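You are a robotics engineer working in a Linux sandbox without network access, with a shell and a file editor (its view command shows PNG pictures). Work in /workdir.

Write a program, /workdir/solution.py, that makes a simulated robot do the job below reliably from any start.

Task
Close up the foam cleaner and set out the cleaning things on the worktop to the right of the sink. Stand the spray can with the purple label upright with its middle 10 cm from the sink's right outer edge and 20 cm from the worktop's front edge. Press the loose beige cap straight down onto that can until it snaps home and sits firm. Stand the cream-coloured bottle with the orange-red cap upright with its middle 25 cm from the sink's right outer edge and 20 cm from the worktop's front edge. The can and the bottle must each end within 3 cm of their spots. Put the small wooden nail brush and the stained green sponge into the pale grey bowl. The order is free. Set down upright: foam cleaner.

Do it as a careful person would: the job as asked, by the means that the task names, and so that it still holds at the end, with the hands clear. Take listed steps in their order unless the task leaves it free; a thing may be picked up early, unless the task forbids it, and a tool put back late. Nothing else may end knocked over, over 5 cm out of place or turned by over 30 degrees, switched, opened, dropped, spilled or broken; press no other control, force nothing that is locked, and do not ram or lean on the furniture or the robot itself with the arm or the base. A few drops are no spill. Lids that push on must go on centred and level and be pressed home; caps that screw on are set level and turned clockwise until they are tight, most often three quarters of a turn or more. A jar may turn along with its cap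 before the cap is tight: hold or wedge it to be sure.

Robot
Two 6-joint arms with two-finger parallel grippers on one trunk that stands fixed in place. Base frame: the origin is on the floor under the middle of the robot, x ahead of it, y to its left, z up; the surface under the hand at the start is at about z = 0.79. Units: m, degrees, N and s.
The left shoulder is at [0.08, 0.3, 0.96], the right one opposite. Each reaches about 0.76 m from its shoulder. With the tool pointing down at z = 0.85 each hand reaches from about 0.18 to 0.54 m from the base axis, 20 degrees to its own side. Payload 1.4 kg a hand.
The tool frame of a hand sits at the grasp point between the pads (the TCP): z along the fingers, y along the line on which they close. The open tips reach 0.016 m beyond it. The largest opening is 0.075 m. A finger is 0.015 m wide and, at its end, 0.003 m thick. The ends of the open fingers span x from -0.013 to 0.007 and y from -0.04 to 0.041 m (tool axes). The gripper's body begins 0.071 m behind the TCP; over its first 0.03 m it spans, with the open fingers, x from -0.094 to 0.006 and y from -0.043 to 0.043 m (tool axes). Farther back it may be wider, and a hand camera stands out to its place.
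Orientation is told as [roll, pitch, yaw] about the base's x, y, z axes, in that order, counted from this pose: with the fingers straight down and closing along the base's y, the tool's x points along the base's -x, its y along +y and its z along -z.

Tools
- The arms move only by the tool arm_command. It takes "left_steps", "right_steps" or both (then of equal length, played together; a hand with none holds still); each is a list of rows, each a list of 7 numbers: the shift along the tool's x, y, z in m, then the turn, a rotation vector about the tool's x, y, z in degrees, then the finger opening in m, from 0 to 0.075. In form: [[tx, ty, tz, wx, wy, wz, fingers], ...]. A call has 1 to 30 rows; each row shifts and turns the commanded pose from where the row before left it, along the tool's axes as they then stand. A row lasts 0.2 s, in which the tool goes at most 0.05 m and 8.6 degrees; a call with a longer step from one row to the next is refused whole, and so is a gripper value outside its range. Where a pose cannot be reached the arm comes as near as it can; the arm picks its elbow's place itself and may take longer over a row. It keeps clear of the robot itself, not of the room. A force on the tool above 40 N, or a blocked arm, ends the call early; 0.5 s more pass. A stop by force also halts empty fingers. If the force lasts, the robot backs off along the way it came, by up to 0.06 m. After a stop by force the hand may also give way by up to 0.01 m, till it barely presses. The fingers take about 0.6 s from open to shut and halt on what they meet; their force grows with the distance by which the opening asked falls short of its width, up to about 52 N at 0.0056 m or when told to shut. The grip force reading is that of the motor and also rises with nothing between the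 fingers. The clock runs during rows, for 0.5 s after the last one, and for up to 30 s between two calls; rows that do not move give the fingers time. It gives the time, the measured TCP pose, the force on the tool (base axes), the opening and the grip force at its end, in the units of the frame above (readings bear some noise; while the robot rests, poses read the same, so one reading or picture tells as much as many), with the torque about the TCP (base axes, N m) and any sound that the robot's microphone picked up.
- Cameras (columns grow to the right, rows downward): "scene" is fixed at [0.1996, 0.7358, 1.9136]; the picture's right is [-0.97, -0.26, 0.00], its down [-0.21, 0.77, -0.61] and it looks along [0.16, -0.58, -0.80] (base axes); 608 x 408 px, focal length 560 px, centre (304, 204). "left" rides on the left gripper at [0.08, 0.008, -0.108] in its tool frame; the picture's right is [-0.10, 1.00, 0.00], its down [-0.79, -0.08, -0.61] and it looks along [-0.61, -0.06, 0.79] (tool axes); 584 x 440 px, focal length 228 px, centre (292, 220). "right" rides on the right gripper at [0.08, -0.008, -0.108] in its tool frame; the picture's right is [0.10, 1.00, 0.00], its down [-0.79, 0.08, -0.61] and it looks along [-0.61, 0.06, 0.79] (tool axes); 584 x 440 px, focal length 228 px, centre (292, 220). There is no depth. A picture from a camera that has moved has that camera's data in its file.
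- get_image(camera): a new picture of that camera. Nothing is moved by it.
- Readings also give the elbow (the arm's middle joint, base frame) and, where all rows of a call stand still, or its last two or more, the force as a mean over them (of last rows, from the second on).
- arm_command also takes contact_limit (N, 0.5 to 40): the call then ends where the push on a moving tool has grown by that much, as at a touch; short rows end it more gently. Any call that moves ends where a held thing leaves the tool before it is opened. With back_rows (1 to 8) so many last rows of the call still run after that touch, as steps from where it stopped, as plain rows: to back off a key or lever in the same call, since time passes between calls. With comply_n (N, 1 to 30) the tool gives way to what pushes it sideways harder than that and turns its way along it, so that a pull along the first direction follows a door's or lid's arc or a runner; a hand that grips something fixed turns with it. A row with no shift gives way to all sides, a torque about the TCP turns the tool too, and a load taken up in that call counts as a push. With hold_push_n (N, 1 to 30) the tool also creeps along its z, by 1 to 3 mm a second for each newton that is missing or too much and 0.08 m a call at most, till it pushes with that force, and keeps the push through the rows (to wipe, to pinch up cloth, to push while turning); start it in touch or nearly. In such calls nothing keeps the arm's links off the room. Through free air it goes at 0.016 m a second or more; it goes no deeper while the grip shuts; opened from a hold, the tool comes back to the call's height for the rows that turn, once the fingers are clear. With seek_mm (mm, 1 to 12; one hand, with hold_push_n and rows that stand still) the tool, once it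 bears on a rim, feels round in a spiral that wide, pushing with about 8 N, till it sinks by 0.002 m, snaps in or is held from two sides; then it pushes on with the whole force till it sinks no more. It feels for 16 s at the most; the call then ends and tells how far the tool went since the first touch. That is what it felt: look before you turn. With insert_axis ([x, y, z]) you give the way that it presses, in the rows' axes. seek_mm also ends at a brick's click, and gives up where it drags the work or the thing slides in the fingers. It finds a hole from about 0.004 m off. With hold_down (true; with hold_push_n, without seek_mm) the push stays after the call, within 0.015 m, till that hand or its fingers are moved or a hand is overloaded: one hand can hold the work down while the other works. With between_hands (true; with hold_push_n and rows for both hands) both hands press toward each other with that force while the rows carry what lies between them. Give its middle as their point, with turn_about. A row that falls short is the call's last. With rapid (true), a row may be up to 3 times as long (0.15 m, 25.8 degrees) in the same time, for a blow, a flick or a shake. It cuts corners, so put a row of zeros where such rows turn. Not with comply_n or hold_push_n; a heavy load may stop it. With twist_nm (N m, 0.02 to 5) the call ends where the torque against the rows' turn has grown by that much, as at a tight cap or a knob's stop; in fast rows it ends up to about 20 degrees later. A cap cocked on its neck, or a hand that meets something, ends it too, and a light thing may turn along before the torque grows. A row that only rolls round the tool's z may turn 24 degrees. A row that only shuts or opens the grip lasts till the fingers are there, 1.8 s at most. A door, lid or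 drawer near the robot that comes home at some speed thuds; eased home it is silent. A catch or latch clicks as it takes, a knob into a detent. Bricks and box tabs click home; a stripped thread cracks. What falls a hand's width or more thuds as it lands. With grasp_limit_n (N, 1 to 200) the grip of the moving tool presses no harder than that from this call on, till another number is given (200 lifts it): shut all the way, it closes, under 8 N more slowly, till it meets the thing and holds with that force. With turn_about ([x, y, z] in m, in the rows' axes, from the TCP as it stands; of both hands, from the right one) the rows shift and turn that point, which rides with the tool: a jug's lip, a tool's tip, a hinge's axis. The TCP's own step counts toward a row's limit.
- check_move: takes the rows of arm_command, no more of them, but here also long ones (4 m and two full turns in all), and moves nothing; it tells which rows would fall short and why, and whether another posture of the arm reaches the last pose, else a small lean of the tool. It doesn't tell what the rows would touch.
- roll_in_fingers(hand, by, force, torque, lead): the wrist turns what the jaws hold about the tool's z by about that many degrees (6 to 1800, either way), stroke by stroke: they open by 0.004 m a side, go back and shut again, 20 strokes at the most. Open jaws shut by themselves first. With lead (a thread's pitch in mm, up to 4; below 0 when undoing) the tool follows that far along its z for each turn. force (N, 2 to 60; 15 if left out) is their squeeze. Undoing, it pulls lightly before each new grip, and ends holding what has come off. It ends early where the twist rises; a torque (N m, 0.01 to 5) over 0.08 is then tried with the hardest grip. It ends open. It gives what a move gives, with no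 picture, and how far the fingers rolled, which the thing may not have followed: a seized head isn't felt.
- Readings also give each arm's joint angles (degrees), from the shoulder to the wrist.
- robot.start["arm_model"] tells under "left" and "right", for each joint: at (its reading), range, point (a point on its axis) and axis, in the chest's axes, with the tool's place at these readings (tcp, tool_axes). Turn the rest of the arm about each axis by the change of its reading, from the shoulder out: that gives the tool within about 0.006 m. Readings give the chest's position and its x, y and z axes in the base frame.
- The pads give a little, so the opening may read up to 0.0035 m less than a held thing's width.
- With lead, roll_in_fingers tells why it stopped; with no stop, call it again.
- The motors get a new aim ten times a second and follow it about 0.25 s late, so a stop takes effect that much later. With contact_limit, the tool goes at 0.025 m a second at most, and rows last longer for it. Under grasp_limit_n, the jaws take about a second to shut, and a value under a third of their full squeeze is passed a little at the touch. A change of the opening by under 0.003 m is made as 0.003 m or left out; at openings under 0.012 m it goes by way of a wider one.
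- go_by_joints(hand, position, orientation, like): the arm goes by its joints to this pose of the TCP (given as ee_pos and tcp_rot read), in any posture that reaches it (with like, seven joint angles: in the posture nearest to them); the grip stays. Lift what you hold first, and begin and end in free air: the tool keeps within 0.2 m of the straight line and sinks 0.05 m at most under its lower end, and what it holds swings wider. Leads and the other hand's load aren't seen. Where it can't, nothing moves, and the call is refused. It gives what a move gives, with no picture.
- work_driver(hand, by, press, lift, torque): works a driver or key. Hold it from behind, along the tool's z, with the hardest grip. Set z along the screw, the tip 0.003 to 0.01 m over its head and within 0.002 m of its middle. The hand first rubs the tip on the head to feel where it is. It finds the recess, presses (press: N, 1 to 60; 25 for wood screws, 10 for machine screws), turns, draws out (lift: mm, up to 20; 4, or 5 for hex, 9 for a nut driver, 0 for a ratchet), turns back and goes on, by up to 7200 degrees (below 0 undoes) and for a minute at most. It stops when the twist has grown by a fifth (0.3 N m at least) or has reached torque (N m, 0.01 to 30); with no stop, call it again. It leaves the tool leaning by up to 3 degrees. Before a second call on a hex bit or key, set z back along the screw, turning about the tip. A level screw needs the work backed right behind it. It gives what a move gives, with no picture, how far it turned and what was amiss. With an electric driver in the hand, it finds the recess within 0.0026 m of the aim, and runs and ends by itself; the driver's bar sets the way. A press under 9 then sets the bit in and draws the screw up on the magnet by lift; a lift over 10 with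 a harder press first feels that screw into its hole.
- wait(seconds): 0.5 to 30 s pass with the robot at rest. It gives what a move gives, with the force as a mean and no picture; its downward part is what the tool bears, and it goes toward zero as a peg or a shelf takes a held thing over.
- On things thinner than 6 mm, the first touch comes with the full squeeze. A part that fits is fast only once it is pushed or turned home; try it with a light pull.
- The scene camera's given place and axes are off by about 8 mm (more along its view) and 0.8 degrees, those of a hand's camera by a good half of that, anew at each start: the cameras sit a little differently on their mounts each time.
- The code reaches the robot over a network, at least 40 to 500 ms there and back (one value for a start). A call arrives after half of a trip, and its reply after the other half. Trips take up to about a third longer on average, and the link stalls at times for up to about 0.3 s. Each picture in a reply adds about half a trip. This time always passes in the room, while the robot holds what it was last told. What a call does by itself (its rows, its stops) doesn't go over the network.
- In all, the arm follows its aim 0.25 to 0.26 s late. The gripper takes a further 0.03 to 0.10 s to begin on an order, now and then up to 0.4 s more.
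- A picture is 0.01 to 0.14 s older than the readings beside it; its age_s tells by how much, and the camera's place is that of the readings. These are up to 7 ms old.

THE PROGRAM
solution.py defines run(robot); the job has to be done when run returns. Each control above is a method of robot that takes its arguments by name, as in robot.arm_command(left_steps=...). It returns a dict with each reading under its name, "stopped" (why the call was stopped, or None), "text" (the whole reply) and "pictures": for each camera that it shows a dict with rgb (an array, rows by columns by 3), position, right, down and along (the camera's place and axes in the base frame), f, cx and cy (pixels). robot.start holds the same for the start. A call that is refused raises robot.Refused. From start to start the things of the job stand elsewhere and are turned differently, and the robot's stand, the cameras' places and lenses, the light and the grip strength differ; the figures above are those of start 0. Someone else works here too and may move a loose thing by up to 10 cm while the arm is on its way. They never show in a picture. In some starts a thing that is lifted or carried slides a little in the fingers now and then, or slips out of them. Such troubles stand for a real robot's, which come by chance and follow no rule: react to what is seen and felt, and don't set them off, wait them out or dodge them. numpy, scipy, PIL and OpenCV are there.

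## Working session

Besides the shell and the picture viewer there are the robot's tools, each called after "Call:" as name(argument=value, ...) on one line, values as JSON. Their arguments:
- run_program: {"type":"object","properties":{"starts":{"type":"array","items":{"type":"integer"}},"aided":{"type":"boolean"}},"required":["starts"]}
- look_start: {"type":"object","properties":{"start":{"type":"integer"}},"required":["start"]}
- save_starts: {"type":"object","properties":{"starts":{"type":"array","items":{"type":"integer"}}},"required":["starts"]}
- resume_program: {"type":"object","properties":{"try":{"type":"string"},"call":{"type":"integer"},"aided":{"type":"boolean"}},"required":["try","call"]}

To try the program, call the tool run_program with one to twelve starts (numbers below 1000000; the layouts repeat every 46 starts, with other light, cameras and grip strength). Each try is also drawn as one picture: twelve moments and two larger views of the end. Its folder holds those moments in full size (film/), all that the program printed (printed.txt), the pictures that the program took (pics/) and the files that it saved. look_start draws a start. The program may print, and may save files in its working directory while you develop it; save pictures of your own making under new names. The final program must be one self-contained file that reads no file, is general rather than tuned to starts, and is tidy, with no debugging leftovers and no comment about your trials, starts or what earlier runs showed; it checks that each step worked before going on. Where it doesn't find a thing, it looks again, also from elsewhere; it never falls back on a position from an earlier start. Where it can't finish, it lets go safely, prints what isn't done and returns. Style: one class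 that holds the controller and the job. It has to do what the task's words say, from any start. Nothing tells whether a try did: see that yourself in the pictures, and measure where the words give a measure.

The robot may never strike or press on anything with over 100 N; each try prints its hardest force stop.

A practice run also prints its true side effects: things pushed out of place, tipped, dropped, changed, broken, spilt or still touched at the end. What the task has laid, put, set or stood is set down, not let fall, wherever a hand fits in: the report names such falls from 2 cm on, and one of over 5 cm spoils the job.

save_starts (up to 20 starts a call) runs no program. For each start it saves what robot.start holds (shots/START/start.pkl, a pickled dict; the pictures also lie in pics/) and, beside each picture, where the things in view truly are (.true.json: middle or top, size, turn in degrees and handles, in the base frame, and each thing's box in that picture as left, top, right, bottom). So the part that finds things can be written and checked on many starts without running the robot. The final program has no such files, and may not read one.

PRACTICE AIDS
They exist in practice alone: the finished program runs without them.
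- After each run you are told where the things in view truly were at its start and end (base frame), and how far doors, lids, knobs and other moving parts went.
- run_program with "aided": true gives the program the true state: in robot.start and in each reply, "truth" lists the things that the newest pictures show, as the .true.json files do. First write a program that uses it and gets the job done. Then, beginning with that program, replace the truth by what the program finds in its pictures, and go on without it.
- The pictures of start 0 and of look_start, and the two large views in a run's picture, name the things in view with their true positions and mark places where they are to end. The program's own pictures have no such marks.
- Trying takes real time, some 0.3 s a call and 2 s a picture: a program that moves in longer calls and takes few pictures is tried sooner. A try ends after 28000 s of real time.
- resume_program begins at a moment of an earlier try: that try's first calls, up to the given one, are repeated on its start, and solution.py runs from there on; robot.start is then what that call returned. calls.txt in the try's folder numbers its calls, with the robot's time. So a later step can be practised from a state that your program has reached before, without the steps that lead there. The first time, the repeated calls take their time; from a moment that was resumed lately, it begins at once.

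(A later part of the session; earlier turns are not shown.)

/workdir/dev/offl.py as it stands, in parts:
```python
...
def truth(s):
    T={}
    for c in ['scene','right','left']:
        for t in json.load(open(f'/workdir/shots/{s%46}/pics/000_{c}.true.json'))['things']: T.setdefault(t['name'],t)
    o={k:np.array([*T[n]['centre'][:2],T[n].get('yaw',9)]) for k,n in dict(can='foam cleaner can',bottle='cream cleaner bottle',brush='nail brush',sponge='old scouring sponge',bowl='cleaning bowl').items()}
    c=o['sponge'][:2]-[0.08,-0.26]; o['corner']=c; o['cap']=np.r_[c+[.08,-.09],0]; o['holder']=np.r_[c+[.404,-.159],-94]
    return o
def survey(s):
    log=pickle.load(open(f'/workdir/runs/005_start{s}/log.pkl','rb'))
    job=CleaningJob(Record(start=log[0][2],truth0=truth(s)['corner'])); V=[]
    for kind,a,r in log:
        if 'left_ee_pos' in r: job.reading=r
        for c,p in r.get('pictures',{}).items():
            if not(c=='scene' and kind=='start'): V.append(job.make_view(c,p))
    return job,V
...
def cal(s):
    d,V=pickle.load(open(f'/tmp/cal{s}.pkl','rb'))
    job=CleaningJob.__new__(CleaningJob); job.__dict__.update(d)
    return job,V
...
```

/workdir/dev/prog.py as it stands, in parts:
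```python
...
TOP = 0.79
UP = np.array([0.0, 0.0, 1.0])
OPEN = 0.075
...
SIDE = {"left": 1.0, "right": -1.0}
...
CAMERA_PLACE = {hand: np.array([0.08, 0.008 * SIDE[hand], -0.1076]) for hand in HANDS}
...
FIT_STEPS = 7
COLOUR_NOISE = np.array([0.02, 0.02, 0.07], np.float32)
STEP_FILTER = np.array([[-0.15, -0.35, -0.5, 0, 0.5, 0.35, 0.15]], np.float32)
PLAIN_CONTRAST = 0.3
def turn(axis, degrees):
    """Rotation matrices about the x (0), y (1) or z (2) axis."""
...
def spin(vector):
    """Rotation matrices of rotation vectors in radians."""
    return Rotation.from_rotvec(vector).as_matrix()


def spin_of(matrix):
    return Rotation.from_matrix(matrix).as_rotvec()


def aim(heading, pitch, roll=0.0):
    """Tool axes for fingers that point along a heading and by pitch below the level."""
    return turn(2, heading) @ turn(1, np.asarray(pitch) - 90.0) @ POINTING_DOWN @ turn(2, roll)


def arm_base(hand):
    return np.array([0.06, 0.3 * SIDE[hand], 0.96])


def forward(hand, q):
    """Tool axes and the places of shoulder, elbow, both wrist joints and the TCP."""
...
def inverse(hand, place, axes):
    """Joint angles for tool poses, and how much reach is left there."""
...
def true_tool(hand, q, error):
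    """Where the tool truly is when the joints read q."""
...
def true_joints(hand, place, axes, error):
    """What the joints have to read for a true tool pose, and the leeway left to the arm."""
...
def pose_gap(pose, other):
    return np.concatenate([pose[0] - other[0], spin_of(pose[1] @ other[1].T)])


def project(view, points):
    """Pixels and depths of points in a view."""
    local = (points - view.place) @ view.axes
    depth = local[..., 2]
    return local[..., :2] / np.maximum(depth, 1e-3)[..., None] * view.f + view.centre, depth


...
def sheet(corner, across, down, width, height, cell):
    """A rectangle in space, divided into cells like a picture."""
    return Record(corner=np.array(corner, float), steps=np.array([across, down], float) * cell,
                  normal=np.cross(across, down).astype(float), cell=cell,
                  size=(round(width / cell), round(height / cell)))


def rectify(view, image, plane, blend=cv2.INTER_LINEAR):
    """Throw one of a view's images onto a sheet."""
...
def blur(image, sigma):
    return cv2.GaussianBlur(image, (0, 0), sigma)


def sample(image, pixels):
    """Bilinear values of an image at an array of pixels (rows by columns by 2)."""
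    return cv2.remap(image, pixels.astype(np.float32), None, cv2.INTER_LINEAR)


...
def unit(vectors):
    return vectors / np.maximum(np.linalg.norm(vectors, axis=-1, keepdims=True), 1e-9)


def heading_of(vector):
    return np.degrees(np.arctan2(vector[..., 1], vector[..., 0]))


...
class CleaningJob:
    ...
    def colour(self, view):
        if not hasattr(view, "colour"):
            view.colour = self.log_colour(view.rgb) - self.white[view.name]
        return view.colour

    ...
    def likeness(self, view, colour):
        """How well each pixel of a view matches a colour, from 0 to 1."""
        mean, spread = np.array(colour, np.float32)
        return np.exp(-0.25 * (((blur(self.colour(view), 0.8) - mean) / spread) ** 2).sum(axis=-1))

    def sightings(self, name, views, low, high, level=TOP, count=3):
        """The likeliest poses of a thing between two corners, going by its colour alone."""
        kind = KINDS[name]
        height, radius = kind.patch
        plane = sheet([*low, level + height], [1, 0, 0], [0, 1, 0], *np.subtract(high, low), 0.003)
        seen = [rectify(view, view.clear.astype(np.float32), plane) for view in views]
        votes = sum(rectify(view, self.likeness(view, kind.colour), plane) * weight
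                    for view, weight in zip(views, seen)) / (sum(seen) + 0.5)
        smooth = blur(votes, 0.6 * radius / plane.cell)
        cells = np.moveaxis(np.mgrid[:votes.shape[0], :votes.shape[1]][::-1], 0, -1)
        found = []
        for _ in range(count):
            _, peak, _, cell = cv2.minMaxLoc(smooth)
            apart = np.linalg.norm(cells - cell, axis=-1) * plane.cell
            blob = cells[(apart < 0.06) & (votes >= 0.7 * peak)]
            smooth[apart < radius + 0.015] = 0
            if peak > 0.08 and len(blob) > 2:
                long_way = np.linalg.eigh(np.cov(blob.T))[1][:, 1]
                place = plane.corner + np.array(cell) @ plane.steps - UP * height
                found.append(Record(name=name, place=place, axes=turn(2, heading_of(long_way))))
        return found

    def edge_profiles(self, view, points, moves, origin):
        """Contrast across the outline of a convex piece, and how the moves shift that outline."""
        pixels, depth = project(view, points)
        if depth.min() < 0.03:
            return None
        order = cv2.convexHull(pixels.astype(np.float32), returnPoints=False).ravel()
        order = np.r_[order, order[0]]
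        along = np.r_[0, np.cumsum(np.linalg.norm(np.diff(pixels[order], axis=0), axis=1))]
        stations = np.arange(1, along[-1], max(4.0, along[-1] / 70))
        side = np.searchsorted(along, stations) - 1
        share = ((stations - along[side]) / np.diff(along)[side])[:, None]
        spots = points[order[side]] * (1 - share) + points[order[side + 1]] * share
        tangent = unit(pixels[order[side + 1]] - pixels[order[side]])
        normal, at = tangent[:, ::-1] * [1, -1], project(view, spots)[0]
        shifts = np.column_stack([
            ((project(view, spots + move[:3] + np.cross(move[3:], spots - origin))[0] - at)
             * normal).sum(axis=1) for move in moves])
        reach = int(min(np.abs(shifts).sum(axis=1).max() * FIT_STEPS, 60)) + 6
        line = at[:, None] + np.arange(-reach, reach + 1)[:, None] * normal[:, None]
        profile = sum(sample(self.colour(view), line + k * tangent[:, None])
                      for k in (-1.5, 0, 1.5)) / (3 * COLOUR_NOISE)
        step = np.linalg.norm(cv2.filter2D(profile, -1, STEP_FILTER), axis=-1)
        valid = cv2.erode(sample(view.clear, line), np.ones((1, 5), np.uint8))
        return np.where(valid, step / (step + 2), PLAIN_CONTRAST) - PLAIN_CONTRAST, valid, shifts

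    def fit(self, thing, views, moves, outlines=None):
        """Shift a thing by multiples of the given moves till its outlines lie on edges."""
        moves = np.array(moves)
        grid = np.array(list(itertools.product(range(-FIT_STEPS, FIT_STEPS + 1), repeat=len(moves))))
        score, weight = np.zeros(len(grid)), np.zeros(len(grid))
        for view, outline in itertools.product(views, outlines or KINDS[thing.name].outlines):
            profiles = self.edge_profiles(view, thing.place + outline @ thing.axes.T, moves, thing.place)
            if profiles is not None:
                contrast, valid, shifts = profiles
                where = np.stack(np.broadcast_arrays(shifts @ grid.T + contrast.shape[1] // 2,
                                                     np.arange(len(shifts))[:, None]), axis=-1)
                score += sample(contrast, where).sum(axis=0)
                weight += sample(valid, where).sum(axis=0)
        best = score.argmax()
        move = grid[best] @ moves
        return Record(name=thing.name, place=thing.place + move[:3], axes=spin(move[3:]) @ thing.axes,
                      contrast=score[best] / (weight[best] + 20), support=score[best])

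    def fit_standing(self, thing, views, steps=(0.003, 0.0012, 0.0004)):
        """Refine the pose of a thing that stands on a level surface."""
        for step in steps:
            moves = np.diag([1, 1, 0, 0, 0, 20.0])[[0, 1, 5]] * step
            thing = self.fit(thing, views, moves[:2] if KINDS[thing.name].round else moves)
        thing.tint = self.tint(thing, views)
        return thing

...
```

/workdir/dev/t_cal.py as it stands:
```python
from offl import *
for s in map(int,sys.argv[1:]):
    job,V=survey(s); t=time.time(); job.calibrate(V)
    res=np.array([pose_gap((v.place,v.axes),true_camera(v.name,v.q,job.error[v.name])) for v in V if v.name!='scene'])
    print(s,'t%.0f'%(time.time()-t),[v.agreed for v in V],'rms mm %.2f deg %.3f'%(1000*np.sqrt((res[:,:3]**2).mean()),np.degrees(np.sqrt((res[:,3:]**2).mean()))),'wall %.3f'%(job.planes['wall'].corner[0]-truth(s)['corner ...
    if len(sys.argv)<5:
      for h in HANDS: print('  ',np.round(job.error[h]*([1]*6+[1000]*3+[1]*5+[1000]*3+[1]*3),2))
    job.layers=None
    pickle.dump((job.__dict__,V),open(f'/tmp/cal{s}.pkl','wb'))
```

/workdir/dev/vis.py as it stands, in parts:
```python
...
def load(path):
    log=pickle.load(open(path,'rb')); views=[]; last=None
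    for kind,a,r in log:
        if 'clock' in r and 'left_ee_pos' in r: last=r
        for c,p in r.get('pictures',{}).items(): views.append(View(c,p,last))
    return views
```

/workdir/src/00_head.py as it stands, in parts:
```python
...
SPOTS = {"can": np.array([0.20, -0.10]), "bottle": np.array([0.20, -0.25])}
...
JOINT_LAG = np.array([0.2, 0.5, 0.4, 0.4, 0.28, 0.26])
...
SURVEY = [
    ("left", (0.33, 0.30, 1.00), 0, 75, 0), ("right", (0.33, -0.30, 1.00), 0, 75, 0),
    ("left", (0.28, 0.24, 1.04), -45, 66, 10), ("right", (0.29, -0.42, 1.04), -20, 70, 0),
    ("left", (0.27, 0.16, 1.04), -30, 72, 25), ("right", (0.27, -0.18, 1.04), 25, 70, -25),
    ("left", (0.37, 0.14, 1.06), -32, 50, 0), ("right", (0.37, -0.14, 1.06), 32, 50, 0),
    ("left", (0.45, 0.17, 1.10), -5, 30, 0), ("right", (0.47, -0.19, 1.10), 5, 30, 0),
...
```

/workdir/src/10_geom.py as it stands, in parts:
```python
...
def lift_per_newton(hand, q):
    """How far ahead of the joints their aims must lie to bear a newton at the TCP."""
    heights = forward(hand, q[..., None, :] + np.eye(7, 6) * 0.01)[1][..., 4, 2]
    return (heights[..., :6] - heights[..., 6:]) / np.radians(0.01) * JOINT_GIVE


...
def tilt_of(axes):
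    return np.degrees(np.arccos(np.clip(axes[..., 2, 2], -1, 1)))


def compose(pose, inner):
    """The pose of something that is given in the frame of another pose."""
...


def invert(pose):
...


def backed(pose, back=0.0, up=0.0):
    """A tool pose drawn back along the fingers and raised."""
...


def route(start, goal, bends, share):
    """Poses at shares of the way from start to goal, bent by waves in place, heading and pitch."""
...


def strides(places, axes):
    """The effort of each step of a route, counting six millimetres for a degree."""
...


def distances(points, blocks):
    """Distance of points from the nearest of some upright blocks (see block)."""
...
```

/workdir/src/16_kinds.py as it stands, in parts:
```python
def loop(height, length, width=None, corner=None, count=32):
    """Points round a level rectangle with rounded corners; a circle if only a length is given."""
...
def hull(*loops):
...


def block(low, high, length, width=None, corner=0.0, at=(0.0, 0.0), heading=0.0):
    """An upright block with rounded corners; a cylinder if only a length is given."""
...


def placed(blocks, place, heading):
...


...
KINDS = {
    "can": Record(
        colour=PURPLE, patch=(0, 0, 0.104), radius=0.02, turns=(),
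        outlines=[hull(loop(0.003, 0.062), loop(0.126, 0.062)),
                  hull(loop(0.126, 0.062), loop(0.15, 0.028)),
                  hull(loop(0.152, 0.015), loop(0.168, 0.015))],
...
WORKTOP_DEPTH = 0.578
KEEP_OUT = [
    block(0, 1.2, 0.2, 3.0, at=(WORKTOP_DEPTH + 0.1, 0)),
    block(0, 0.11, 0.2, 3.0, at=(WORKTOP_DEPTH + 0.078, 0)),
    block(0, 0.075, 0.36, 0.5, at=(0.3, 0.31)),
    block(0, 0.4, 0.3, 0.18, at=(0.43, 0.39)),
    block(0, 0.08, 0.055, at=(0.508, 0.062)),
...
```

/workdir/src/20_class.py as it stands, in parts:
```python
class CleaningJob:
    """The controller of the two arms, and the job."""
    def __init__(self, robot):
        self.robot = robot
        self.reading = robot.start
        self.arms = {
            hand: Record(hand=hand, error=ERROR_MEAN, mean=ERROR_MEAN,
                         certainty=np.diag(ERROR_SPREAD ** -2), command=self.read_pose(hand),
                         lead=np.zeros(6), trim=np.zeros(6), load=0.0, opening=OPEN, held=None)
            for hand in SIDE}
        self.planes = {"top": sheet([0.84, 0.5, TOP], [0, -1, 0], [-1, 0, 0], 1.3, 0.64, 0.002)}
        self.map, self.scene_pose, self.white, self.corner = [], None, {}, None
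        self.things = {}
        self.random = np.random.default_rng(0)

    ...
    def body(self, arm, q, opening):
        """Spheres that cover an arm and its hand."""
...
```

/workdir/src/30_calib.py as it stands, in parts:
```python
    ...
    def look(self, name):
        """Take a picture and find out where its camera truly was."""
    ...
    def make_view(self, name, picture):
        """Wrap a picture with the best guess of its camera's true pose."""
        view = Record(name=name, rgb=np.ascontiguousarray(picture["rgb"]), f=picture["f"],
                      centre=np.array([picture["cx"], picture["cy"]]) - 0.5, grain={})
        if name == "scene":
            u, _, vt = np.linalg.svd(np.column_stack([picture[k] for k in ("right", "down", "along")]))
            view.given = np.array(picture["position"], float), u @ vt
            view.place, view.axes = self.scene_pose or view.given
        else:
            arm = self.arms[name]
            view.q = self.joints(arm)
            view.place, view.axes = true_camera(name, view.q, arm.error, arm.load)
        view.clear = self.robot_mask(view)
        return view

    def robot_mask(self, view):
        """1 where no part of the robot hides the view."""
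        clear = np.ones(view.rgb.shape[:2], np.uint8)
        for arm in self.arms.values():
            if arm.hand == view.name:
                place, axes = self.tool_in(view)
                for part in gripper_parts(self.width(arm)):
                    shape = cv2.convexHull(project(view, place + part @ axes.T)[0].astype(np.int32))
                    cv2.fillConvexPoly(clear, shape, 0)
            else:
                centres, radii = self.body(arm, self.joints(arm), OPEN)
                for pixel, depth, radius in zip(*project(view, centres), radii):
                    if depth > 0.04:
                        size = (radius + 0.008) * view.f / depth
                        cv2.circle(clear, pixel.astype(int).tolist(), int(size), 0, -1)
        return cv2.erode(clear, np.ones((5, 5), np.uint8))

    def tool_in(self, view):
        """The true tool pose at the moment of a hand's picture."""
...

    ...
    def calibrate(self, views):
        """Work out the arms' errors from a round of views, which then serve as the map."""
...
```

```bash
cd /workdir && cat >> src/16_kinds.py <<'EOF'
EDGE_ROUNDING = np.array([0.003, -0.002, 0.0])
CAP_SEAT = 0.125
EOF
cat > src/45_things.py <<'EOF'

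    def likeness(self, view, colour):
        """How well each pixel of a view matches a colour, from 0 to 1."""
        if colour not in view.likeness:
            mean, spread = np.array(colour, np.float32)
            apart = (blur(self.colour(view), 0.8) - mean) / spread
            view.likeness[colour] = np.exp(-0.25 * (apart ** 2).sum(axis=-1))
        return view.likeness[colour]

    def tint(self, thing, views):
        """How well a thing's patch shows its colour in the better half of the views."""
        kind = KINDS[thing.name]
        patch = hull(loop(0, kind.radius), loop(0, 1.6 * kind.radius)) + kind.patch
        shares = []
        for view in views:
            pixels, depth = project(view, (thing.place + patch @ thing.axes.T)[None])
            seen = sample(view.clear, pixels) * (depth > 0.03)
            if seen.sum() >= 12:
                shares.append(sample(self.likeness(view, kind.colour), pixels)[seen > 0].mean())
        return np.mean(sorted(shares)[len(shares) // 2:]) if shares else 0.0

    def sightings(self, name, views, low, high, level=0.0):
        """The likeliest poses of a thing between two corners, going by its colour alone."""
        kind = KINDS[name]
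        plane = sheet([*low[:2], TOP + level + kind.patch[2]], [1, 0, 0], [0, 1, 0],
                      *(high - low)[:2], 0.003)
        seen = [rectify(view, view.clear.astype(np.float32), plane) for view in views]
        votes = sum(rectify(view, self.likeness(view, kind.colour), plane) * weight
                    for view, weight in zip(views, seen)) / (sum(seen) + 0.5)
        smooth = blur(votes, 0.6 * kind.radius / plane.cell)
        cells = np.moveaxis(np.mgrid[:votes.shape[0], :votes.shape[1]][::-1], 0, -1)
        for _ in range(4):
            _, peak, _, cell = cv2.minMaxLoc(smooth)
            apart = np.linalg.norm(cells - cell, axis=-1) * plane.cell
            blob = cells[(apart < 0.06) & (votes >= 0.7 * peak)]
            smooth[apart < kind.radius + 0.015] = 0
            if peak > 0.06 and len(blob) > 2:
                long_way = heading_of(np.linalg.eigh(np.cov(blob.T))[1][:, 1])
                for axes in turn(2, long_way + np.array(kind.turns or [0])):
                    place = plane.corner + np.array(cell) @ plane.steps - axes @ kind.patch
                    yield Record(name=name, place=place, axes=axes)

    def edge_profiles(self, view, points, moves, origin):
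        """Contrast across the outline of a convex piece, and how the moves shift that outline."""
        pixels, depth = project(view, points)
        if depth.min() < 0.02:
            return None
        order = cv2.convexHull(pixels.astype(np.float32), returnPoints=False).ravel()
        order = np.r_[order, order[0]]
        along = np.r_[0, np.cumsum(np.linalg.norm(np.diff(pixels[order], axis=0), axis=1))]
        stations = np.arange(0.01, along[-1], max(4.0, along[-1] / 90))
        side = np.searchsorted(along, stations) - 1
        share = ((stations - along[side]) / np.diff(along)[side])[:, None]
        near, far = share / depth[order[side + 1], None], (1 - share) / depth[order[side], None]
        spots = (points[order[side + 1]] * near + points[order[side]] * far) / (near + far)
        tangent = unit(pixels[order[side + 1]] - pixels[order[side]])
        normal, at = tangent[:, ::-1] * [1, -1], project(view, spots)[0]
        shifts = np.column_stack([
            ((project(view, spots + move[:3] + np.cross(move[3:], spots - origin))[0] - at)
             * normal).sum(axis=1) for move in moves])
        reach = int(min(np.abs(shifts).sum(axis=1).max() * FIT_STEPS, 70)) + 6
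        line = at[:, None] + np.arange(-reach, reach + 1)[:, None] * normal[:, None]
        profile = sum(sample(self.colour(view), line + k * tangent[:, None])
                      for k in (-1.5, 0, 1.5)) / (3 * COLOUR_NOISE)
        step = np.linalg.norm(cv2.filter2D(profile, -1, STEP_FILTER), axis=-1)
        valid = cv2.erode(sample(view.clear, line), np.ones((1, 5), np.uint8))
        contrast = valid * (step / (step + 2) - PLAIN_CONTRAST)
        spread = max(0.4 * np.abs(shifts).mean(axis=0).max(), 0.1)
        return cv2.GaussianBlur(contrast, (0, 1), spread), valid, shifts

    def fit(self, thing, views, moves):
        """Shift a thing by multiples of the given moves till its outlines lie on edges."""
        grid = np.array(list(itertools.product(range(-FIT_STEPS, FIT_STEPS + 1), repeat=len(moves))))
        score, weight = -0.001 * (grid ** 2).sum(axis=1), np.zeros(len(grid))
        for view, outline in itertools.product(views, KINDS[thing.name].outlines):
            profiles = self.edge_profiles(view, thing.place + outline @ thing.axes.T, moves, thing.place)
            if profiles is not None:
                contrast, valid, shifts = profiles
                where = np.stack(np.broadcast_arrays(shifts @ grid.T + contrast.shape[1] // 2,
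                                                     np.arange(len(shifts))[:, None]), axis=-1)
                score += sample(contrast, where).sum(axis=0)
                weight += sample(valid, where).sum(axis=0)
        best = score.argmax()
        move = grid[best] @ moves
        fitted = Record(name=thing.name, place=thing.place + move[:3], axes=spin(move[3:]) @ thing.axes,
                        contrast=score[best] / (weight[best] + 15), support=score[best])
        fitted.tint = self.tint(fitted, views)
        return fitted

    def fit_standing(self, thing, views, steps=(0.0025, 0.001, 0.0004)):
        """Refine the pose of a thing that stands on a level surface."""
        moves = np.diag([1, 1, 0, 0, 0, 20.0])[[0, 1, 5] if KINDS[thing.name].turns else [0, 1]]
        for step in steps:
            thing = self.fit(thing, views, moves * step)
        return thing

    @staticmethod
    def convincing(thing):
        return thing.contrast > 0.23 and thing.tint > 0.25

    def search(self, name, views):
        """The best match for a thing on the worktop right of the sink, or None."""
        low, high = self.corner + [0, -0.9, 0], self.corner + [WORKTOP_DEPTH, 0.06, 0]
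        others = self.things_blocks(skip=[name])
        rough = [self.fit_standing(seed, views, (0.004, 0.002))
                 for seed in self.sightings(name, views, low, high)]
        rough = [thing for thing in rough
                 if not len(others) or distances(thing.place + 0.02 * UP, others) > 0.012]
        if not rough:
            return None
        thing = self.fit_standing(max(rough, key=lambda thing: thing.support * thing.tint ** 0.5), views)
        self.note("search", name, thing.place * 1000, heading_of(thing.axes[:, 0]), thing.contrast, thing.tint)  #DEV
        return thing if self.convincing(thing) else None

    def things_blocks(self, skip):
        return np.vstack([np.zeros((0, 8))] + [
            placed(KINDS[name].blocks, thing.place, heading_of(thing.axes[:, 0]))
            for name, thing in self.things.items() if name not in skip])
EOF
sed -i 's/- 0.5, grain={})/- 0.5, grain={}, likeness={})/' src/30_calib.py
cat > src/50_move.py <<'EOF'

    # -------------------------------------------------------------------- moving

    def send(self, arm, rows, **options):
        """Play rows on one arm; a stop leaves the arm's state as it then reads."""
        for first in range(0, len(rows), 30):
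            steps = {arm.hand + "_steps": np.array(rows[first:first + 30]).tolist()}
            self.reading = self.robot.arm_command(**steps, **options)
            if self.reading["stopped"]:
                self.note("STOP", self.reading["stopped"])  #DEV
                self.reading = self.robot.wait(seconds=0.5)
                if not self.holds(arm):
                    arm.load = 0.0
                arm.aims, arm.goal = self.joints(arm), self.pose(arm)
                arm.lead, arm.trim = np.zeros(6), np.zeros(6)
                axes, places = forward(arm.hand, arm.aims + arm.load * lift_per_newton(arm.hand, arm.aims))
                arm.command = places[4], axes
                raise RuntimeError("the arm was stopped")

    def drive(self, arm, places, axes, loads):
        """Send the tool through true poses, making up for the joints' softness and friction."""
        q = true_joints(arm.hand, places, axes, arm.error, loads)[0]
        aims = q + arm.trim + loads[:, None] * lift_per_newton(arm.hand, q)
        rows = []
        for step, angles in zip(np.diff(np.vstack([arm.aims, q]), axis=0), aims):
            arm.lead = np.clip(arm.lead + 2 * step, -JOINT_LAG, JOINT_LAG)
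            facing, joints = forward(arm.hand, angles + arm.lead)
            shift, turning = compose(invert(arm.command), (joints[4], facing))
            twist = spin_of(turning)
            count = 1 + int(max(np.linalg.norm(shift) / 0.048, np.linalg.norm(twist) / 0.145))
            rows += [[*(shift / count @ spin(twist * k / count)), *np.degrees(twist / count), arm.opening]
                     for k in range(count)]
            arm.command = joints[4], facing
        arm.aims, arm.goal, arm.load = q[-1], (places[-1], axes[-1]), loads[-1]
        self.send(arm, rows)

    def glide(self, arm, goal, pace=0.008, bends=np.zeros((1, 5)), load=None):
        """Move smoothly to a true pose at about pace per row, and shift to another load."""
        share = np.linspace(0, 1, 41)
        covered = np.r_[0, np.cumsum(strides(*route(arm.goal, goal, bends, share)) + 1e-6)]
        change = 0.0 if load is None else load - arm.load
        count = int(np.clip(2 + covered[-1] / pace + min(abs(change), 6), 2, 30))
        eased = (1 - np.cos(np.linspace(0, np.pi, count + 1)[1:])) / 2
        arm.trim = arm.trim * np.exp(-covered[-1] / 0.4)
        self.drive(arm, *route(arm.goal, goal, bends, np.interp(eased * covered[-1], covered, share)),
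                   arm.load + change * eased)

    def settle(self, arm, within=0.0012):
        """Trim the command till the tool, in free air, rests on its goal."""
        for _ in range(5):
            gap = pose_gap(self.pose(arm), arm.goal)
            self.note("  settle", gap * ([1000] * 3 + [57.3] * 3))  #DEV
            if np.linalg.norm(gap * [1, 1, 1, 0.1, 0.1, 0.1]) < within:
                return
            arm.trim = np.clip(arm.trim + 0.85 * (arm.aims - self.joints(arm)), -2.5, 2.5)
            self.glide(arm, arm.goal)

    def fingers(self, arm, opening, force=40):
        arm.opening = opening
        self.send(arm, [[0.0] * 6 + [opening]] * 2, grasp_limit_n=force)

    def holds(self, arm):
        """Whether the fingers stand as far apart as the thing that they should have."""
        if arm.held is None:
            return False
        width = KINDS[arm.held.name].grip.width
        return (0.3 if arm.held.name == "sponge" else 0.78) * width < self.width(arm) < width + 0.007

    def obstacles(self, arm, skip=()):
        """Blocks for all that an arm has to stay clear of."""
        other = self.arms["left" if arm.hand == "right" else "right"]
        centres, radii = self.body(other, self.joints(other), OPEN)
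        return np.vstack([
            placed(KEEP_OUT, self.corner, 0),
            self.things_blocks([*skip, arm.held and arm.held.name]),
            [block(z - radius, z + radius, 2 * radius, at=(x, y))
             for (x, y, z), radius in zip(centres, radii) if radius > 0.02 or radius < 0.006]])

    def strain(self, arm, poses, blocks, held, opening):
        """How tight true tool poses are for the arm, and the least room that each one leaves."""
        q, leeway = true_joints(arm.hand, *poses, arm.error)
        centres, radii = self.body(arm, q, opening)
        if held is not None:
            points = held.place + hull(*KINDS[held.name].outlines)[::2] @ held.axes.T
            centres = np.concatenate([centres, poses[0][..., None, :] + points @ poses[1].mT], axis=-2)
            radii = np.r_[radii, np.full(len(points), 0.001)]
        room = np.minimum(distances(centres, blocks) - radii, 3 * (centres[..., 2] - radii - TOP))
        tight = np.exp(-np.maximum(room, -0.03) / 0.008) - 100 * np.minimum(room, 0)
        cost = (0.7 * tight.max(axis=-1) + 0.05 * tight.sum(axis=-1)
                + np.exp(-np.maximum(leeway, -0.03) / 0.008) - 100 * np.minimum(leeway, 0))
        return cost + 0.02 * (q[..., 4] / 40) ** 2, np.minimum(room.min(axis=-1), leeway)

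    def travel(self, arm, goal, skip=()):
        """Go to a true pose by the best way round all obstacles; a load is kept level and low."""
        blocks, held = self.obstacles(arm, skip), arm.held
        opening = self.width(arm)
        share = np.linspace(0, 1, 33)

        def judge(bends):
            poses = route(arm.goal, goal, bends, share)
            cost, room = self.strain(arm, poses, blocks, held, opening)
            if held is not None:
                cost = cost + 1.5 * (poses[0] + poses[1] @ held.place)[..., 2]
            steps = strides(*poses)
            total = ((1 + 10 * (cost[:, 1:] + cost[:, :-1] - 2 * cost.min())) * steps).sum(axis=1)
            return total + 1000 * np.maximum(min(0.004, room[0, 0], room[0, -1]) - room.min(axis=1), 0), room

        spread = np.array([0.05, 0.05, 0.05, 12, 0 if held else 12]) / np.arange(1, 5)[:, None]
        elite = np.zeros((2, 4, 5))
        elite[1, 0, 2] = 0.06
        for _ in range(14):
            bends = np.concatenate([
                elite[:2], elite.mean(axis=0) + spread * self.random.standard_normal((38, 4, 5))])
            totals, room = judge(bends)
            order = totals.argsort()
            elite, room = bends[order[:7]], room[order[0]]
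            spread = 0.6 * spread + 0.4 * elite.std(axis=0)
            if room.min() > 0.03 and not elite[0].any():
                break
        self.note("travel", arm.hand, goal[0] * 1000, "room", room[[0, room.argmin(), -1]] * 1000)  #DEV
        if room.min() < min(0.001, room[0] - 0.001):
            raise RuntimeError("there is no clear way for the arm")
        self.glide(arm, goal, 0.012 if held or room.min() < 0.015 else 0.024, elite[0])

    def park(self, arm):
        side = SIDE[arm.hand]
        goal = np.array([0.21, 0.52 * side, 1.03]), aim(55 * side, 65)
        if np.linalg.norm(arm.goal[0] - goal[0]) > 0.01:
            self.travel(arm, goal)

    def take_turn(self, arm):
        """Get the other arm out of the way."""
        for other in self.arms.values():
            if other is not arm:
                self.park(other)
EOF
python3 - <<'EOF'
p='/workdir/src/20_class.py'; s=open(p).read()
s=s.replace('''        self.planes = {"top"''','''        for arm in self.arms.values():
            arm.aims, arm.goal = self.joints(arm), self.pose(arm)
        self.planes = {"top"''')
open(p,'w').write(s)
EOF
cat > src/60_job.py <<'EOF'

    # ------------------------------------------------------------------- finding

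    def survey(self):
        """Look over the worktop with all cameras, calibrate the arms and find the things."""
        views = [self.make_view(hand, self.robot.start["pictures"][hand]) for hand in SIDE]
        for k, (hand, place, *angles) in enumerate(SURVEY):
            arm = self.arms[hand]
            self.glide(arm, true_tool(hand, inverse(hand, np.array(place), aim(*angles))[0], arm.error), 0.025)
            views.append(self.look(hand))
            if k == 3:
                views.append(self.look("scene"))
        self.calibrate(views)
        self.note("corner", self.corner * 1000, [view.agreed for view in views])  #DEV
        for arm in self.arms.values():
            arm.goal = true_tool(arm.hand, arm.aims, arm.error)
        for name in ("can", "bottle", "holder", "bowl", "brush", "sponge", "cap"):
            thing = self.search(name, views)
            if thing is not None:
                self.things[name] = thing

    def recheck(self, name, views):
        """Fit a thing afresh near where it was last seen; False if it is not there."""
        thing = self.fit_standing(self.things[name], views)
        self.note("recheck", name, (thing.place - self.things[name].place) * 1000, thing.contrast, thing.tint)  #DEV
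        if self.convincing(thing):
            self.things[name] = thing
        return self.convincing(thing)

    def view_of(self, point, seen_from=()):
        """Take a hand's picture of a point, from another side than the given views."""
        options = []
        for arm in self.arms.values():
            if any(other.held for other in self.arms.values()) and arm.held is None:
                continue
            outward = heading_of(point - arm_base(arm.hand))
            turns, pitch, away = np.array(list(itertools.product(
                range(-45, 46, 15), (25, 40, 55, 70), (0.24, 0.3, 0.38)))).T
            axes = aim(outward + turns, pitch)
            eyes = point - away[:, None] * aim(outward + turns, pitch - 12)[..., 2]
            places = eyes - axes @ CAMERA_PLACE[arm.hand]
            blocks = self.obstacles(arm)
            cost, room = self.strain(arm, (places, axes), blocks, arm.held, OPEN)
            sight = point + (eyes - point)[:, None] * np.linspace(0.3, 0.9, 9)[:, None]
            cost += (distances(sight, blocks).min(axis=1) < 0.015) + 2 * away
            cost += 0.5 * np.linalg.norm(places - arm.goal[0], axis=1) + 10 * (room < 0.015)
            for view in seen_from:
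                cost += 2 * np.exp(-np.linalg.norm(eyes - view.place, axis=1) / 0.1)
            options += [(cost[k], arm, (places[k], axes[k])) for k in [cost.argmin()]]
        _, arm, pose = min(options, key=lambda option: option[0])
        self.take_turn(arm)
        self.travel(arm, pose)
        return self.look(arm.hand)

    def find(self, name, views=()):
        """Look for a thing from more and more sides till it is found."""
        views = [*views, self.look("scene")]
        points = [self.corner + [u, v, 0.06] for u, v in ((0.33, -0.12), (0.12, -0.2), (0.25, -0.5))]
        if name in self.things:
            points = [self.things[name].place + KINDS[name].patch] * 2 + points
        for point in points:
            views.append(self.view_of(point, views))
            thing = self.search(name, views)
            if thing is not None:
                self.things[name] = thing
                return
        raise RuntimeError(f"the {name} was not found")

    # ------------------------------------------------------------------ handling

    def choose_grip(self, name, targets):
        """The arm, and the thing's pose in its hand, that suit both taking and setting down."""
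        thing, grip = self.things[name], KINDS[name].grip
        options = []
        for arm in self.arms.values():
            headings = heading_of(thing.place - arm_base(arm.hand)) + np.arange(-40, 41, 10)
            if name in ("brush", "sponge"):
                headings = heading_of(thing.axes[:, 0]) + np.array([0, 180])
            here, there = (self.obstacles(arm, skip)[:-OTHER_ARM_BLOCKS] for skip in ((), (name, "bowl")))
            for heading, pitch in itertools.product(headings, grip.pitches):
                pose = thing.place + grip.height * UP, aim(heading, pitch)
                way = backed(pose, np.array([[0.0], [0.04], [0.08]]))[0], np.array([pose[1]] * 3)
                cost, room = self.strain(arm, way, here, None, OPEN)
                if room.min() > 0:
                    hold = compose(invert(pose), (thing.place, thing.axes))
                    ends = self.strain(arm, compose(targets, invert(hold)), there, None, OPEN)[0]
                    options.append((cost.max() + cost.mean() + 2 * ends.min()
                                    + 0.002 * abs(pitch - grip.pitches[1]), arm, hold))
        if not options:
            raise RuntimeError(f"the {name} is out of reach")
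        cost, arm, hold = min(options, key=lambda option: option[0])
        self.note("grip", name, arm.hand, cost, len(options))  #DEV
        return arm, hold

    def home_in(self, arm, name, hold):
        """Bring the open fingers round a thing, looking on the way; False if it has gone."""
        def grasp(back):
            thing = self.things[name]
            return backed(compose((thing.place, thing.axes), invert(hold)), back)

        self.travel(arm, grasp(0.08))
        for back in (0.035, 0.0, 0.0):
            before, view = self.things[name].place, self.look(arm.hand)
            if not self.recheck(name, [view]) or np.linalg.norm(self.things[name].place - before) > 0.012:
                self.glide(arm, backed(arm.goal, 0.08 - back, 0.02))
                self.find(name, [view])
                return False
            self.glide(arm, grasp(back), 0.006)
            self.settle(arm, 0.002)
        return True

    def pick(self, name, targets):
        """Grip a thing and lift it just off the worktop; return the arm that holds it."""
        grip = KINDS[name].grip
        if name not in self.things:
            self.find(name)
        for _ in range(4):
            arm, hold = self.choose_grip(name, targets)
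            self.take_turn(arm)
            if self.home_in(arm, name, hold):
                break
        else:
            raise RuntimeError(f"the {name} does not keep its place")
        self.fingers(arm, 0.0, grip.force)
        arm.held = Record(name=name, place=hold[0], axes=hold[1])
        self.note("gripped", name, self.width(arm) * 1000, self.reading[arm.hand + "_gripper_force"])  #DEV
        self.check_hold(arm)
        self.glide(arm, backed(arm.goal, up=0.014), 0.005, load=0.8 * grip.weight)
        for _ in range(8 * (grip.weight > 1)):
            lift = lift_per_newton(arm.hand, arm.aims) / JOINT_LAG
            lacking = lift @ ((arm.aims - self.joints(arm)) / JOINT_LAG) / (lift @ lift)
            self.note("  weigh", arm.load, lacking, (self.pose(arm)[0] - arm.goal[0]) * 1000)  #DEV
            if abs(lacking) < 0.15:
                break
            self.glide(arm, arm.goal, load=arm.load + lacking)
        self.settle(arm, 0.003)
        self.see_held(arm)
        return arm

    def check_hold(self, arm):
        if not self.holds(arm):
            raise RuntimeError(f"the {arm.held.name} is not in the fingers")

    def see_held(self, arm, view=None):
        """See how a thing lies in the fingers."""
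        self.check_hold(arm)
        view = view or self.look(arm.hand)
        tool = self.tool_in(view)
        place, axes = compose(tool, (arm.held.place, arm.held.axes))
        thing = Record(name=arm.held.name, place=place, axes=axes)
        for step in (0.002, 0.001, 0.0004):
            pivot = 8 * tool[1][:, 1]
            moves = [np.r_[tool[1][:, 0], 0, 0, 0], np.r_[tool[1][:, 2], 0, 0, 0],
                     np.r_[np.cross(pivot, thing.place - tool[0]), pivot]]
            thing = self.fit(thing, [view], np.array(moves) * step)
        self.note("held", thing.name, pose_gap((thing.place, thing.axes), (place, axes)) * ([1000] * 3 + [57.3] * 3), thing.contrast, thing.tint)  #DEV
        if thing.contrast > 0.2:
            arm.held.place, arm.held.axes = compose(invert(tool), (thing.place, thing.axes))

    def carry(self, arm, targets, skip=()):
        """Carry the held thing to the easiest of some poses, and return that pose."""
        held = arm.held
        poses = compose(targets, invert((held.place, held.axes)))
        cost = self.strain(arm, poses, self.obstacles(arm, skip), None, OPEN)[0]
        turning = np.linalg.norm(spin_of(poses[1] @ arm.goal[1].T), axis=1)
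        best = (cost + 0.05 * turning).argmin()
        self.travel(arm, (poses[0][best], poses[1][best]))
        self.check_hold(arm)
        return targets[0][best], targets[1][best]

    def hold_at(self, arm, target, within=0.003):
        """Bring the held thing to a pose close by."""
        self.glide(arm, compose(target, invert((arm.held.place, arm.held.axes))), 0.006)
        self.settle(arm, within)

    def set_down(self, arm, depth, opening=OPEN):
        """Lower the held thing till it is borne, let go and draw back."""
        start = arm.goal
        for down in np.arange(0.004, depth, 0.004):
            self.glide(arm, backed(start, up=-down))
            above = self.pose(arm)[0][2] - arm.goal[0][2]
            self.note("  lower", down * 1000, above * 1000, self.reading[arm.hand + "_wrist_force"])  #DEV
            if above > 0.0055:
                break
        self.check_hold(arm)
        self.glide(arm, backed(arm.goal, up=above - 0.002), load=0.0)
        self.let_go(arm, opening)

    def let_go(self, arm, opening=OPEN):
        held = arm.held
        place, axes = compose(self.pose(arm), (held.place, held.axes))
        self.note("release", held.name, place * 1000, tilt_of(axes))  #DEV
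        self.things[held.name] = Record(name=held.name, place=place, axes=turn(2, heading_of(axes[:, 0])))
        arm.held = None
        self.fingers(arm, opening)
        self.glide(arm, backed(arm.goal, 0.08, 0.005), 0.007)
        if opening < OPEN:
            self.fingers(arm, OPEN)

    # ----------------------------------------------------------------------- job

    @staticmethod
    def any_way_round(place):
        headings = np.arange(0, 360, 10)
        return np.tile(place, (len(headings), 1)), turn(2, headings)

    def stand(self, name):
        """Stand a thing on its spot."""
        spot = self.corner + [*SPOTS[name], 0]
        targets = self.any_way_round(spot + 0.014 * UP)
        arm = self.pick(name, targets)
        target = self.carry(arm, targets)
        self.see_held(arm)
        self.hold_at(arm, target)
        self.set_down(arm, 0.04)
        self.things[name].place[2] = TOP
        self.recheck(name, [self.look(arm.hand)])

    def into_bowl(self, name):
        """Lay a thing into the bowl, to one side so that the next finds room beside it."""
        def targets(height):
            places, axes = self.any_way_round(self.things["bowl"].place + height * UP)
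            if name == "sponge" and "brush" in self.things:
                axes = self.things["brush"].axes @ turn(2, np.array([0, 180]))
                return places[:2] - 0.012 * self.things["brush"].axes[:, 1], axes
            return places + 0.012 * axes[..., 1], axes

        arm = self.pick(name, targets(0.04))
        place, axes = self.carry(arm, targets(0.095), skip=["bowl"])
        before = self.things["bowl"].place
        view = self.look(arm.hand)
        self.recheck("bowl", [view])
        self.see_held(arm, view)
        place = place + self.things["bowl"].place - before
        self.hold_at(arm, (place - (0.05 if name == "brush" else 0.025) * UP, axes))
        self.set_down(arm, 0.04, min(KINDS[name].grip.width + 0.012, OPEN))
        self.look(arm.hand)

    def close_can(self):
        """Set the cap on the can and press it home."""
        def targets(height):
            return self.any_way_round(self.things["can"].place + height * UP)

        arm = self.pick("cap", targets(0.15))
        place, axes = self.carry(arm, targets(0.19))
        view = self.look(arm.hand)
        self.see_held(arm, view)
        self.recheck("can", [view])
        self.hold_at(arm, (self.things["can"].place + 0.15 * UP, axes), 0.0012)
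        view = self.look(arm.hand)
        self.see_held(arm, view)
        self.recheck("can", [view])
        self.hold_at(arm, (self.things["can"].place + 0.142 * UP, axes), 0.0012)
        self.set_down(arm, 0.04)
        self.look(arm.hand)
        self.fingers(arm, 0.0, 10)
        top = self.things["can"].place + (self.things["cap"].place[2] - TOP + 0.046) * UP
        facing = aim(heading_of(top - arm_base(arm.hand)), 68)
        touch = top - facing @ [0.002, 0, 0.016], facing
        self.travel(arm, backed(touch, up=0.015))
        self.settle(arm)
        self.look(arm.hand)
        self.glide(arm, touch, 0.004)
        for force in (3, 8, 14, 20, 26, 32):
            self.glide(arm, touch, load=-force)
            self.note("press", force, (self.pose(arm)[0] - touch[0]) * 1000, self.reading[arm.hand + "_wrist_force"], self.reading.get("sound"))  #DEV
        self.look(arm.hand)
        self.glide(arm, touch, load=0.0)
        self.glide(arm, backed(touch, up=0.03))
        self.glide(arm, backed(arm.goal, 0.05))
        self.fingers(arm, OPEN)
        self.look(arm.hand)

    def work(self):
        self.survey()
        self.into_bowl("brush")
        self.into_bowl("sponge")
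        self.stand("can")
        self.close_can()
        self.stand("bottle")
        for arm in self.arms.values():
            self.park(arm)
EOF
sed -i 's/^CAP_SEAT = 0.125/CAP_SEAT = 0.125\nOTHER_ARM_BLOCKS = 15/' src/16_kinds.py
cat > src/90_run.py <<'EOF'


def run(robot):
    CleaningJob(robot).work()
EOF
cat > dev/rec.py <<'EOF'


import pickle, traceback, time, copy
class Recorder:
    def __init__(s, robot):
        s._r=robot; s.start=robot.start; s.Refused=robot.Refused; s.log=[('start',{},robot.start)]; s.lines=[]; s.views=[]; s.job=None
    def __getattr__(s,name):
        f=getattr(s._r,name)
        def call(**kw):
            r=f(**kw); s.log.append((name,kw,r)); return r
        return call
    def note(s,text,job):
        s.job=job; s.lines.append('%d|%d %s'%(len(s.log)-1,len(s.views)-1,text))
    def view(s,v):
        j=s.job
        s.views.append(Record(name=v.name,rgb=v.rgb,f=v.f,centre=v.centre,place=v.place,axes=v.axes,clear=v.clear,call=len(s.log)-1,q=getattr(v,'q',None),
            things=copy.deepcopy(j.things) if j else {}, arms=copy.deepcopy(j.arms) if j else {}))
    def save(s):
        open('notes.txt','w').write('\n'.join(s.lines)+'\n')
        pickle.dump([(n,k,{a:b for a,b in r.items() if a!='pictures'}) for n,k,r in s.log],open('log.pkl','wb'))
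        j=s.job
        for v in (j.map if j else []): v.likeness={}; v.__dict__.pop('colour',None)
        pickle.dump((s.views,{k:v for k,v in j.__dict__.items() if k not in('robot','last_view')} if j else {}),open('views.pkl','wb'))
_run=run
def run(robot):
    r=Recorder(robot)
    try: _run(r)
    except Exception: print(traceback.format_exc()[-500:])
    finally: r.save()
EOF
cat > dev/build.sh <<'EOF'
#!/bin/bash
# dev build by default; "final" strips the development lines
cd /workdir; cat src/*.py > dev/prog.py
if [ "$1" = final ]; then grep -v '#DEV$' dev/prog.py > solution.py; else cat dev/prog.py dev/rec.py > solution.py; fi
EOF
bash dev/build.sh
cat > dev/fake.py <<'EOF'
# offline dry run: replays the survey pictures of a logged start, then pretends perfect motion and sight
from offl import *
import copy
def dry(s):
    d,V=pickle.load(open(f'/tmp/cal{s}.pkl','rb'))
    log=pickle.load(open(f'/workdir/runs/005_start{s}/log.pkl','rb'))
    return d,V,log
EOF
cd dev; python3 - <<'EOF'
import re
s=open('offl.py').read()
s=s.replace("job=CleaningJob(Record(start=log[0][2],truth0=truth(s)['corner']))","job=CleaningJob(Record(start=log[0][2],note=lambda t,j:print(t)))")
s=s.replace("job.__dict__.update(d)","job.__dict__.update(d); job.robot=Record(note=lambda t,j:print(t))")
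open('offl.py','w').write(s)
open('t_cal.py','w').write('''from offl import *
for s in map(int,sys.argv[1:]):
    job,V=survey(s); t=time.time(); job.calibrate(V); T=truth(s); job.robot=Record()
    o='%2d t%.0f'%(s,time.time()-t); t=time.time()
    for name in ("can", "bottle", "holder", "bowl", "brush", "sponge", "cap"):
        f=job.search(name,V)
        if f is None: o+=' | %s NONE'%name; continue
        job.things[name]=f
        e=(f.place[:2]-job.corner[:2]+T['corner']-T[name][:2])*1000; dy=(heading_of(f.axes[:,0])-T[name][2]+90)%180-90
        o+=' | %3.0f %3.0f %s c%.2f t%.2f'%(*e,'%2.0f'%dy if KINDS[name].turns else '',f.contrast,f.tint)
    print(o,'t%.0f'%(time.time()-t),flush=True)
    for v in V: v.likeness={}
    pickle.dump((job.__dict__,V),open(f'/tmp/cal{s}.pkl','wb'))
''')
EOF
export OMP_NUM_THREADS=1 OPENBLAS_NUM_THREADS=1 && (python3 t_cal.py 1 3 5 6 11 14 > /tmp/a.txt 2>&1 & python3 t_cal.py 16 34 35 39 40 42 > /tmp/b.txt 2>&1; wait); cat /tmp/a.txt /tmp/b.txt
```

```text
 1 t10 |   2  -1  c0.47 t0.93 |   2  -1  2 c0.36 t0.93 |   2  -1 -2 c0.43 t0.30 |   3  -4  c0.40 t0.84 |   1  -3  0 c0.52 t0.93 |   2  -2 -1 c0.56 t0.96 |   1  -1  c0.37 t0.95 t12
 3 t10 | can NONE |   1   1 -1 c0.43 t0.92 |   3   2 -3 c0.46 t0.30 |   2   2  c0.39 t0.81 |   3   2  0 c0.51 t0.94 |   3   2 -0 c0.55 t0.96 |   3   1  c0.35 t0.93 t11
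 5 t10 |   3   0  c0.37 t0.38 |   2  -0  8 c0.36 t0.90 |   2   1  0 c0.46 t0.63 |   2   2  c0.42 t0.88 |   3   2 -1 c0.52 t0.94 |   3   1  0 c0.58 t0.95 |   3   1  c0.36 t0.83 t12
 6 t11 |   1  -1  c0.43 t0.92 |  -1   0 -2 c0.40 t0.90 |  -0   1 -3 c0.44 t0.35 |  -0   1  c0.38 t0.72 |   1   1  0 c0.50 t0.94 |   1   1 -0 c0.56 t0.95 |   0   0  c0.35 t0.87 t13
11 t11 |   2   1  c0.42 t0.87 |   2   1  5 c0.40 t0.93 |   2   1 -2 c0.39 t0.39 |   2   0  c0.39 t0.87 |   2  -0 -2 c0.42 t0.95 |   2   0 -1 c0.55 t0.96 |   1   1  c0.34 t0.91 t13
14 t11 |  -4   1  c0.45 t0.55 |  -5   1  6 c0.37 t0.90 |  -6   1  2 c0.44 t0.65 |  -5   7  c0.40 t0.89 |  -3   6 -0 c0.51 t0.94 |  -3   4 -0 c0.58 t0.94 |  -2   2  c0.38 t0.91 t13
16 t10 |   3  -3  c0.42 t0.67 |   6  -3 14 c0.35 t0.92 |   3  -3 -1 c0.41 t0.49 |   4  -5  c0.38 t0.90 |   2  -5  1 c0.52 t0.94 |   2  -4 -0 c0.56 t0.97 |   2  -4  c0.35 t0.92 t10
34 t10 |  -2   2  c0.44 t0.92 |  -4   2 -1 c0.43 t0.92 |  -2   2  0 c0.43 t0.41 |  -1   2  c0.39 t0.84 |  -1   2  0 c0.51 t0.92 |  -2   1  0 c0.56 t0.96 |  -2   2  c0.37 t0.91 t13
35 t10 |  -2   1  c0.43 t0.77 |  -2  -0  6 c0.36 t0.95 |  -2   1  0 c0.44 t0.55 |  -2   1  c0.42 t0.90 |  -3   1 -0 c0.52 t0.93 |  -2   1  0 c0.57 t0.93 |  -3   0  c0.39 t0.89 t13
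39 t10 |   2  -0  c0.43 t0.51 |   1   0  0 c0.40 t0.91 |   1   1 -0 c0.45 t0.34 |   2   0  c0.39 t0.85 |   3  -0  0 c0.50 t0.92 |   3  -0 -1 c0.56 t0.96 |   3  -0  c0.34 t0.85 t13
40 t11 |  -2   1  c0.47 t0.80 |  -3  -0  9 c0.33 t0.93 |  -4   1  3 c0.45 t0.70 |  -4   3  c0.42 t0.83 |  -2   4 -1 c0.51 t0.93 |  -2   3 -0 c0.56 t0.93 |  -2   2  c0.37 t0.92 t14
42 t10 |   1  -4  c0.42 t0.89 |  -0  -4 -2 c0.42 t0.94 |   1  -5 -1 c0.41 t0.34 |   1  -5  c0.37 t0.86 |   1  -4 -0 c0.50 t0.98 |   2  -4 -0 c0.56 t0.97 |   1  -4  c0.35 t0.91 t13
```

```bash
cd /workdir && python3 - <<'EOF'
p='src/50_move.py'; s=open(p).read()
a=s.index('    def obstacles'); b=s.index('    def strain')
s=s[:a]+'''    def scenery(self, skip=()):
        return np.vstack([placed(KEEP_OUT, self.corner, 0), self.things_blocks(skip)])

    def obstacles(self, arm, skip=()):
        """Blocks for all that an arm has to stay clear of, the other arm included."""
        other = self.other(arm)
        centres, radii = self.body(other, self.joints(other), OPEN)
        return np.vstack([self.scenery([*skip, arm.held and arm.held.name])] + [
            block(z - radius, z + radius, 2 * radius, at=(x, y))
            for (x, y, z), radius in zip(centres, radii) if not 0.006 < radius <= 0.02])

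    def other(self, arm):
        return self.arms["left" if arm.hand == "right" else "right"]

'''+s[b:]
a=s.index('    def take_turn')
s=s[:a].rstrip()+'\n'
open(p,'w').write(s)
p='src/60_job.py'; s=open(p).read()
s=s.replace("self.take_turn(arm)","self.park(self.other(arm))")
s=s.replace("            here, there = (self.obstacles(arm, skip)[:-OTHER_ARM_BLOCKS] for skip in ((), (name, \"bowl\")))\n","")
s=s.replace("        options = []\n        for arm in self.arms.values():\n            headings","        here, there, options = self.scenery(), self.scenery([name, \"bowl\"]), []\n        for arm in self.arms.values():\n            headings")
s=s.replace("if any(other.held for other in self.arms.values()) and arm.held is None:","if self.other(arm).held:")
open(p,'w').write(s)
EOF
sed -i '/^OTHER_ARM_BLOCKS/d' src/16_kinds.py; bash dev/build.sh; python3 -c "import ast;ast.parse(open('solution.py').read())"
```

```text
(no output)
```

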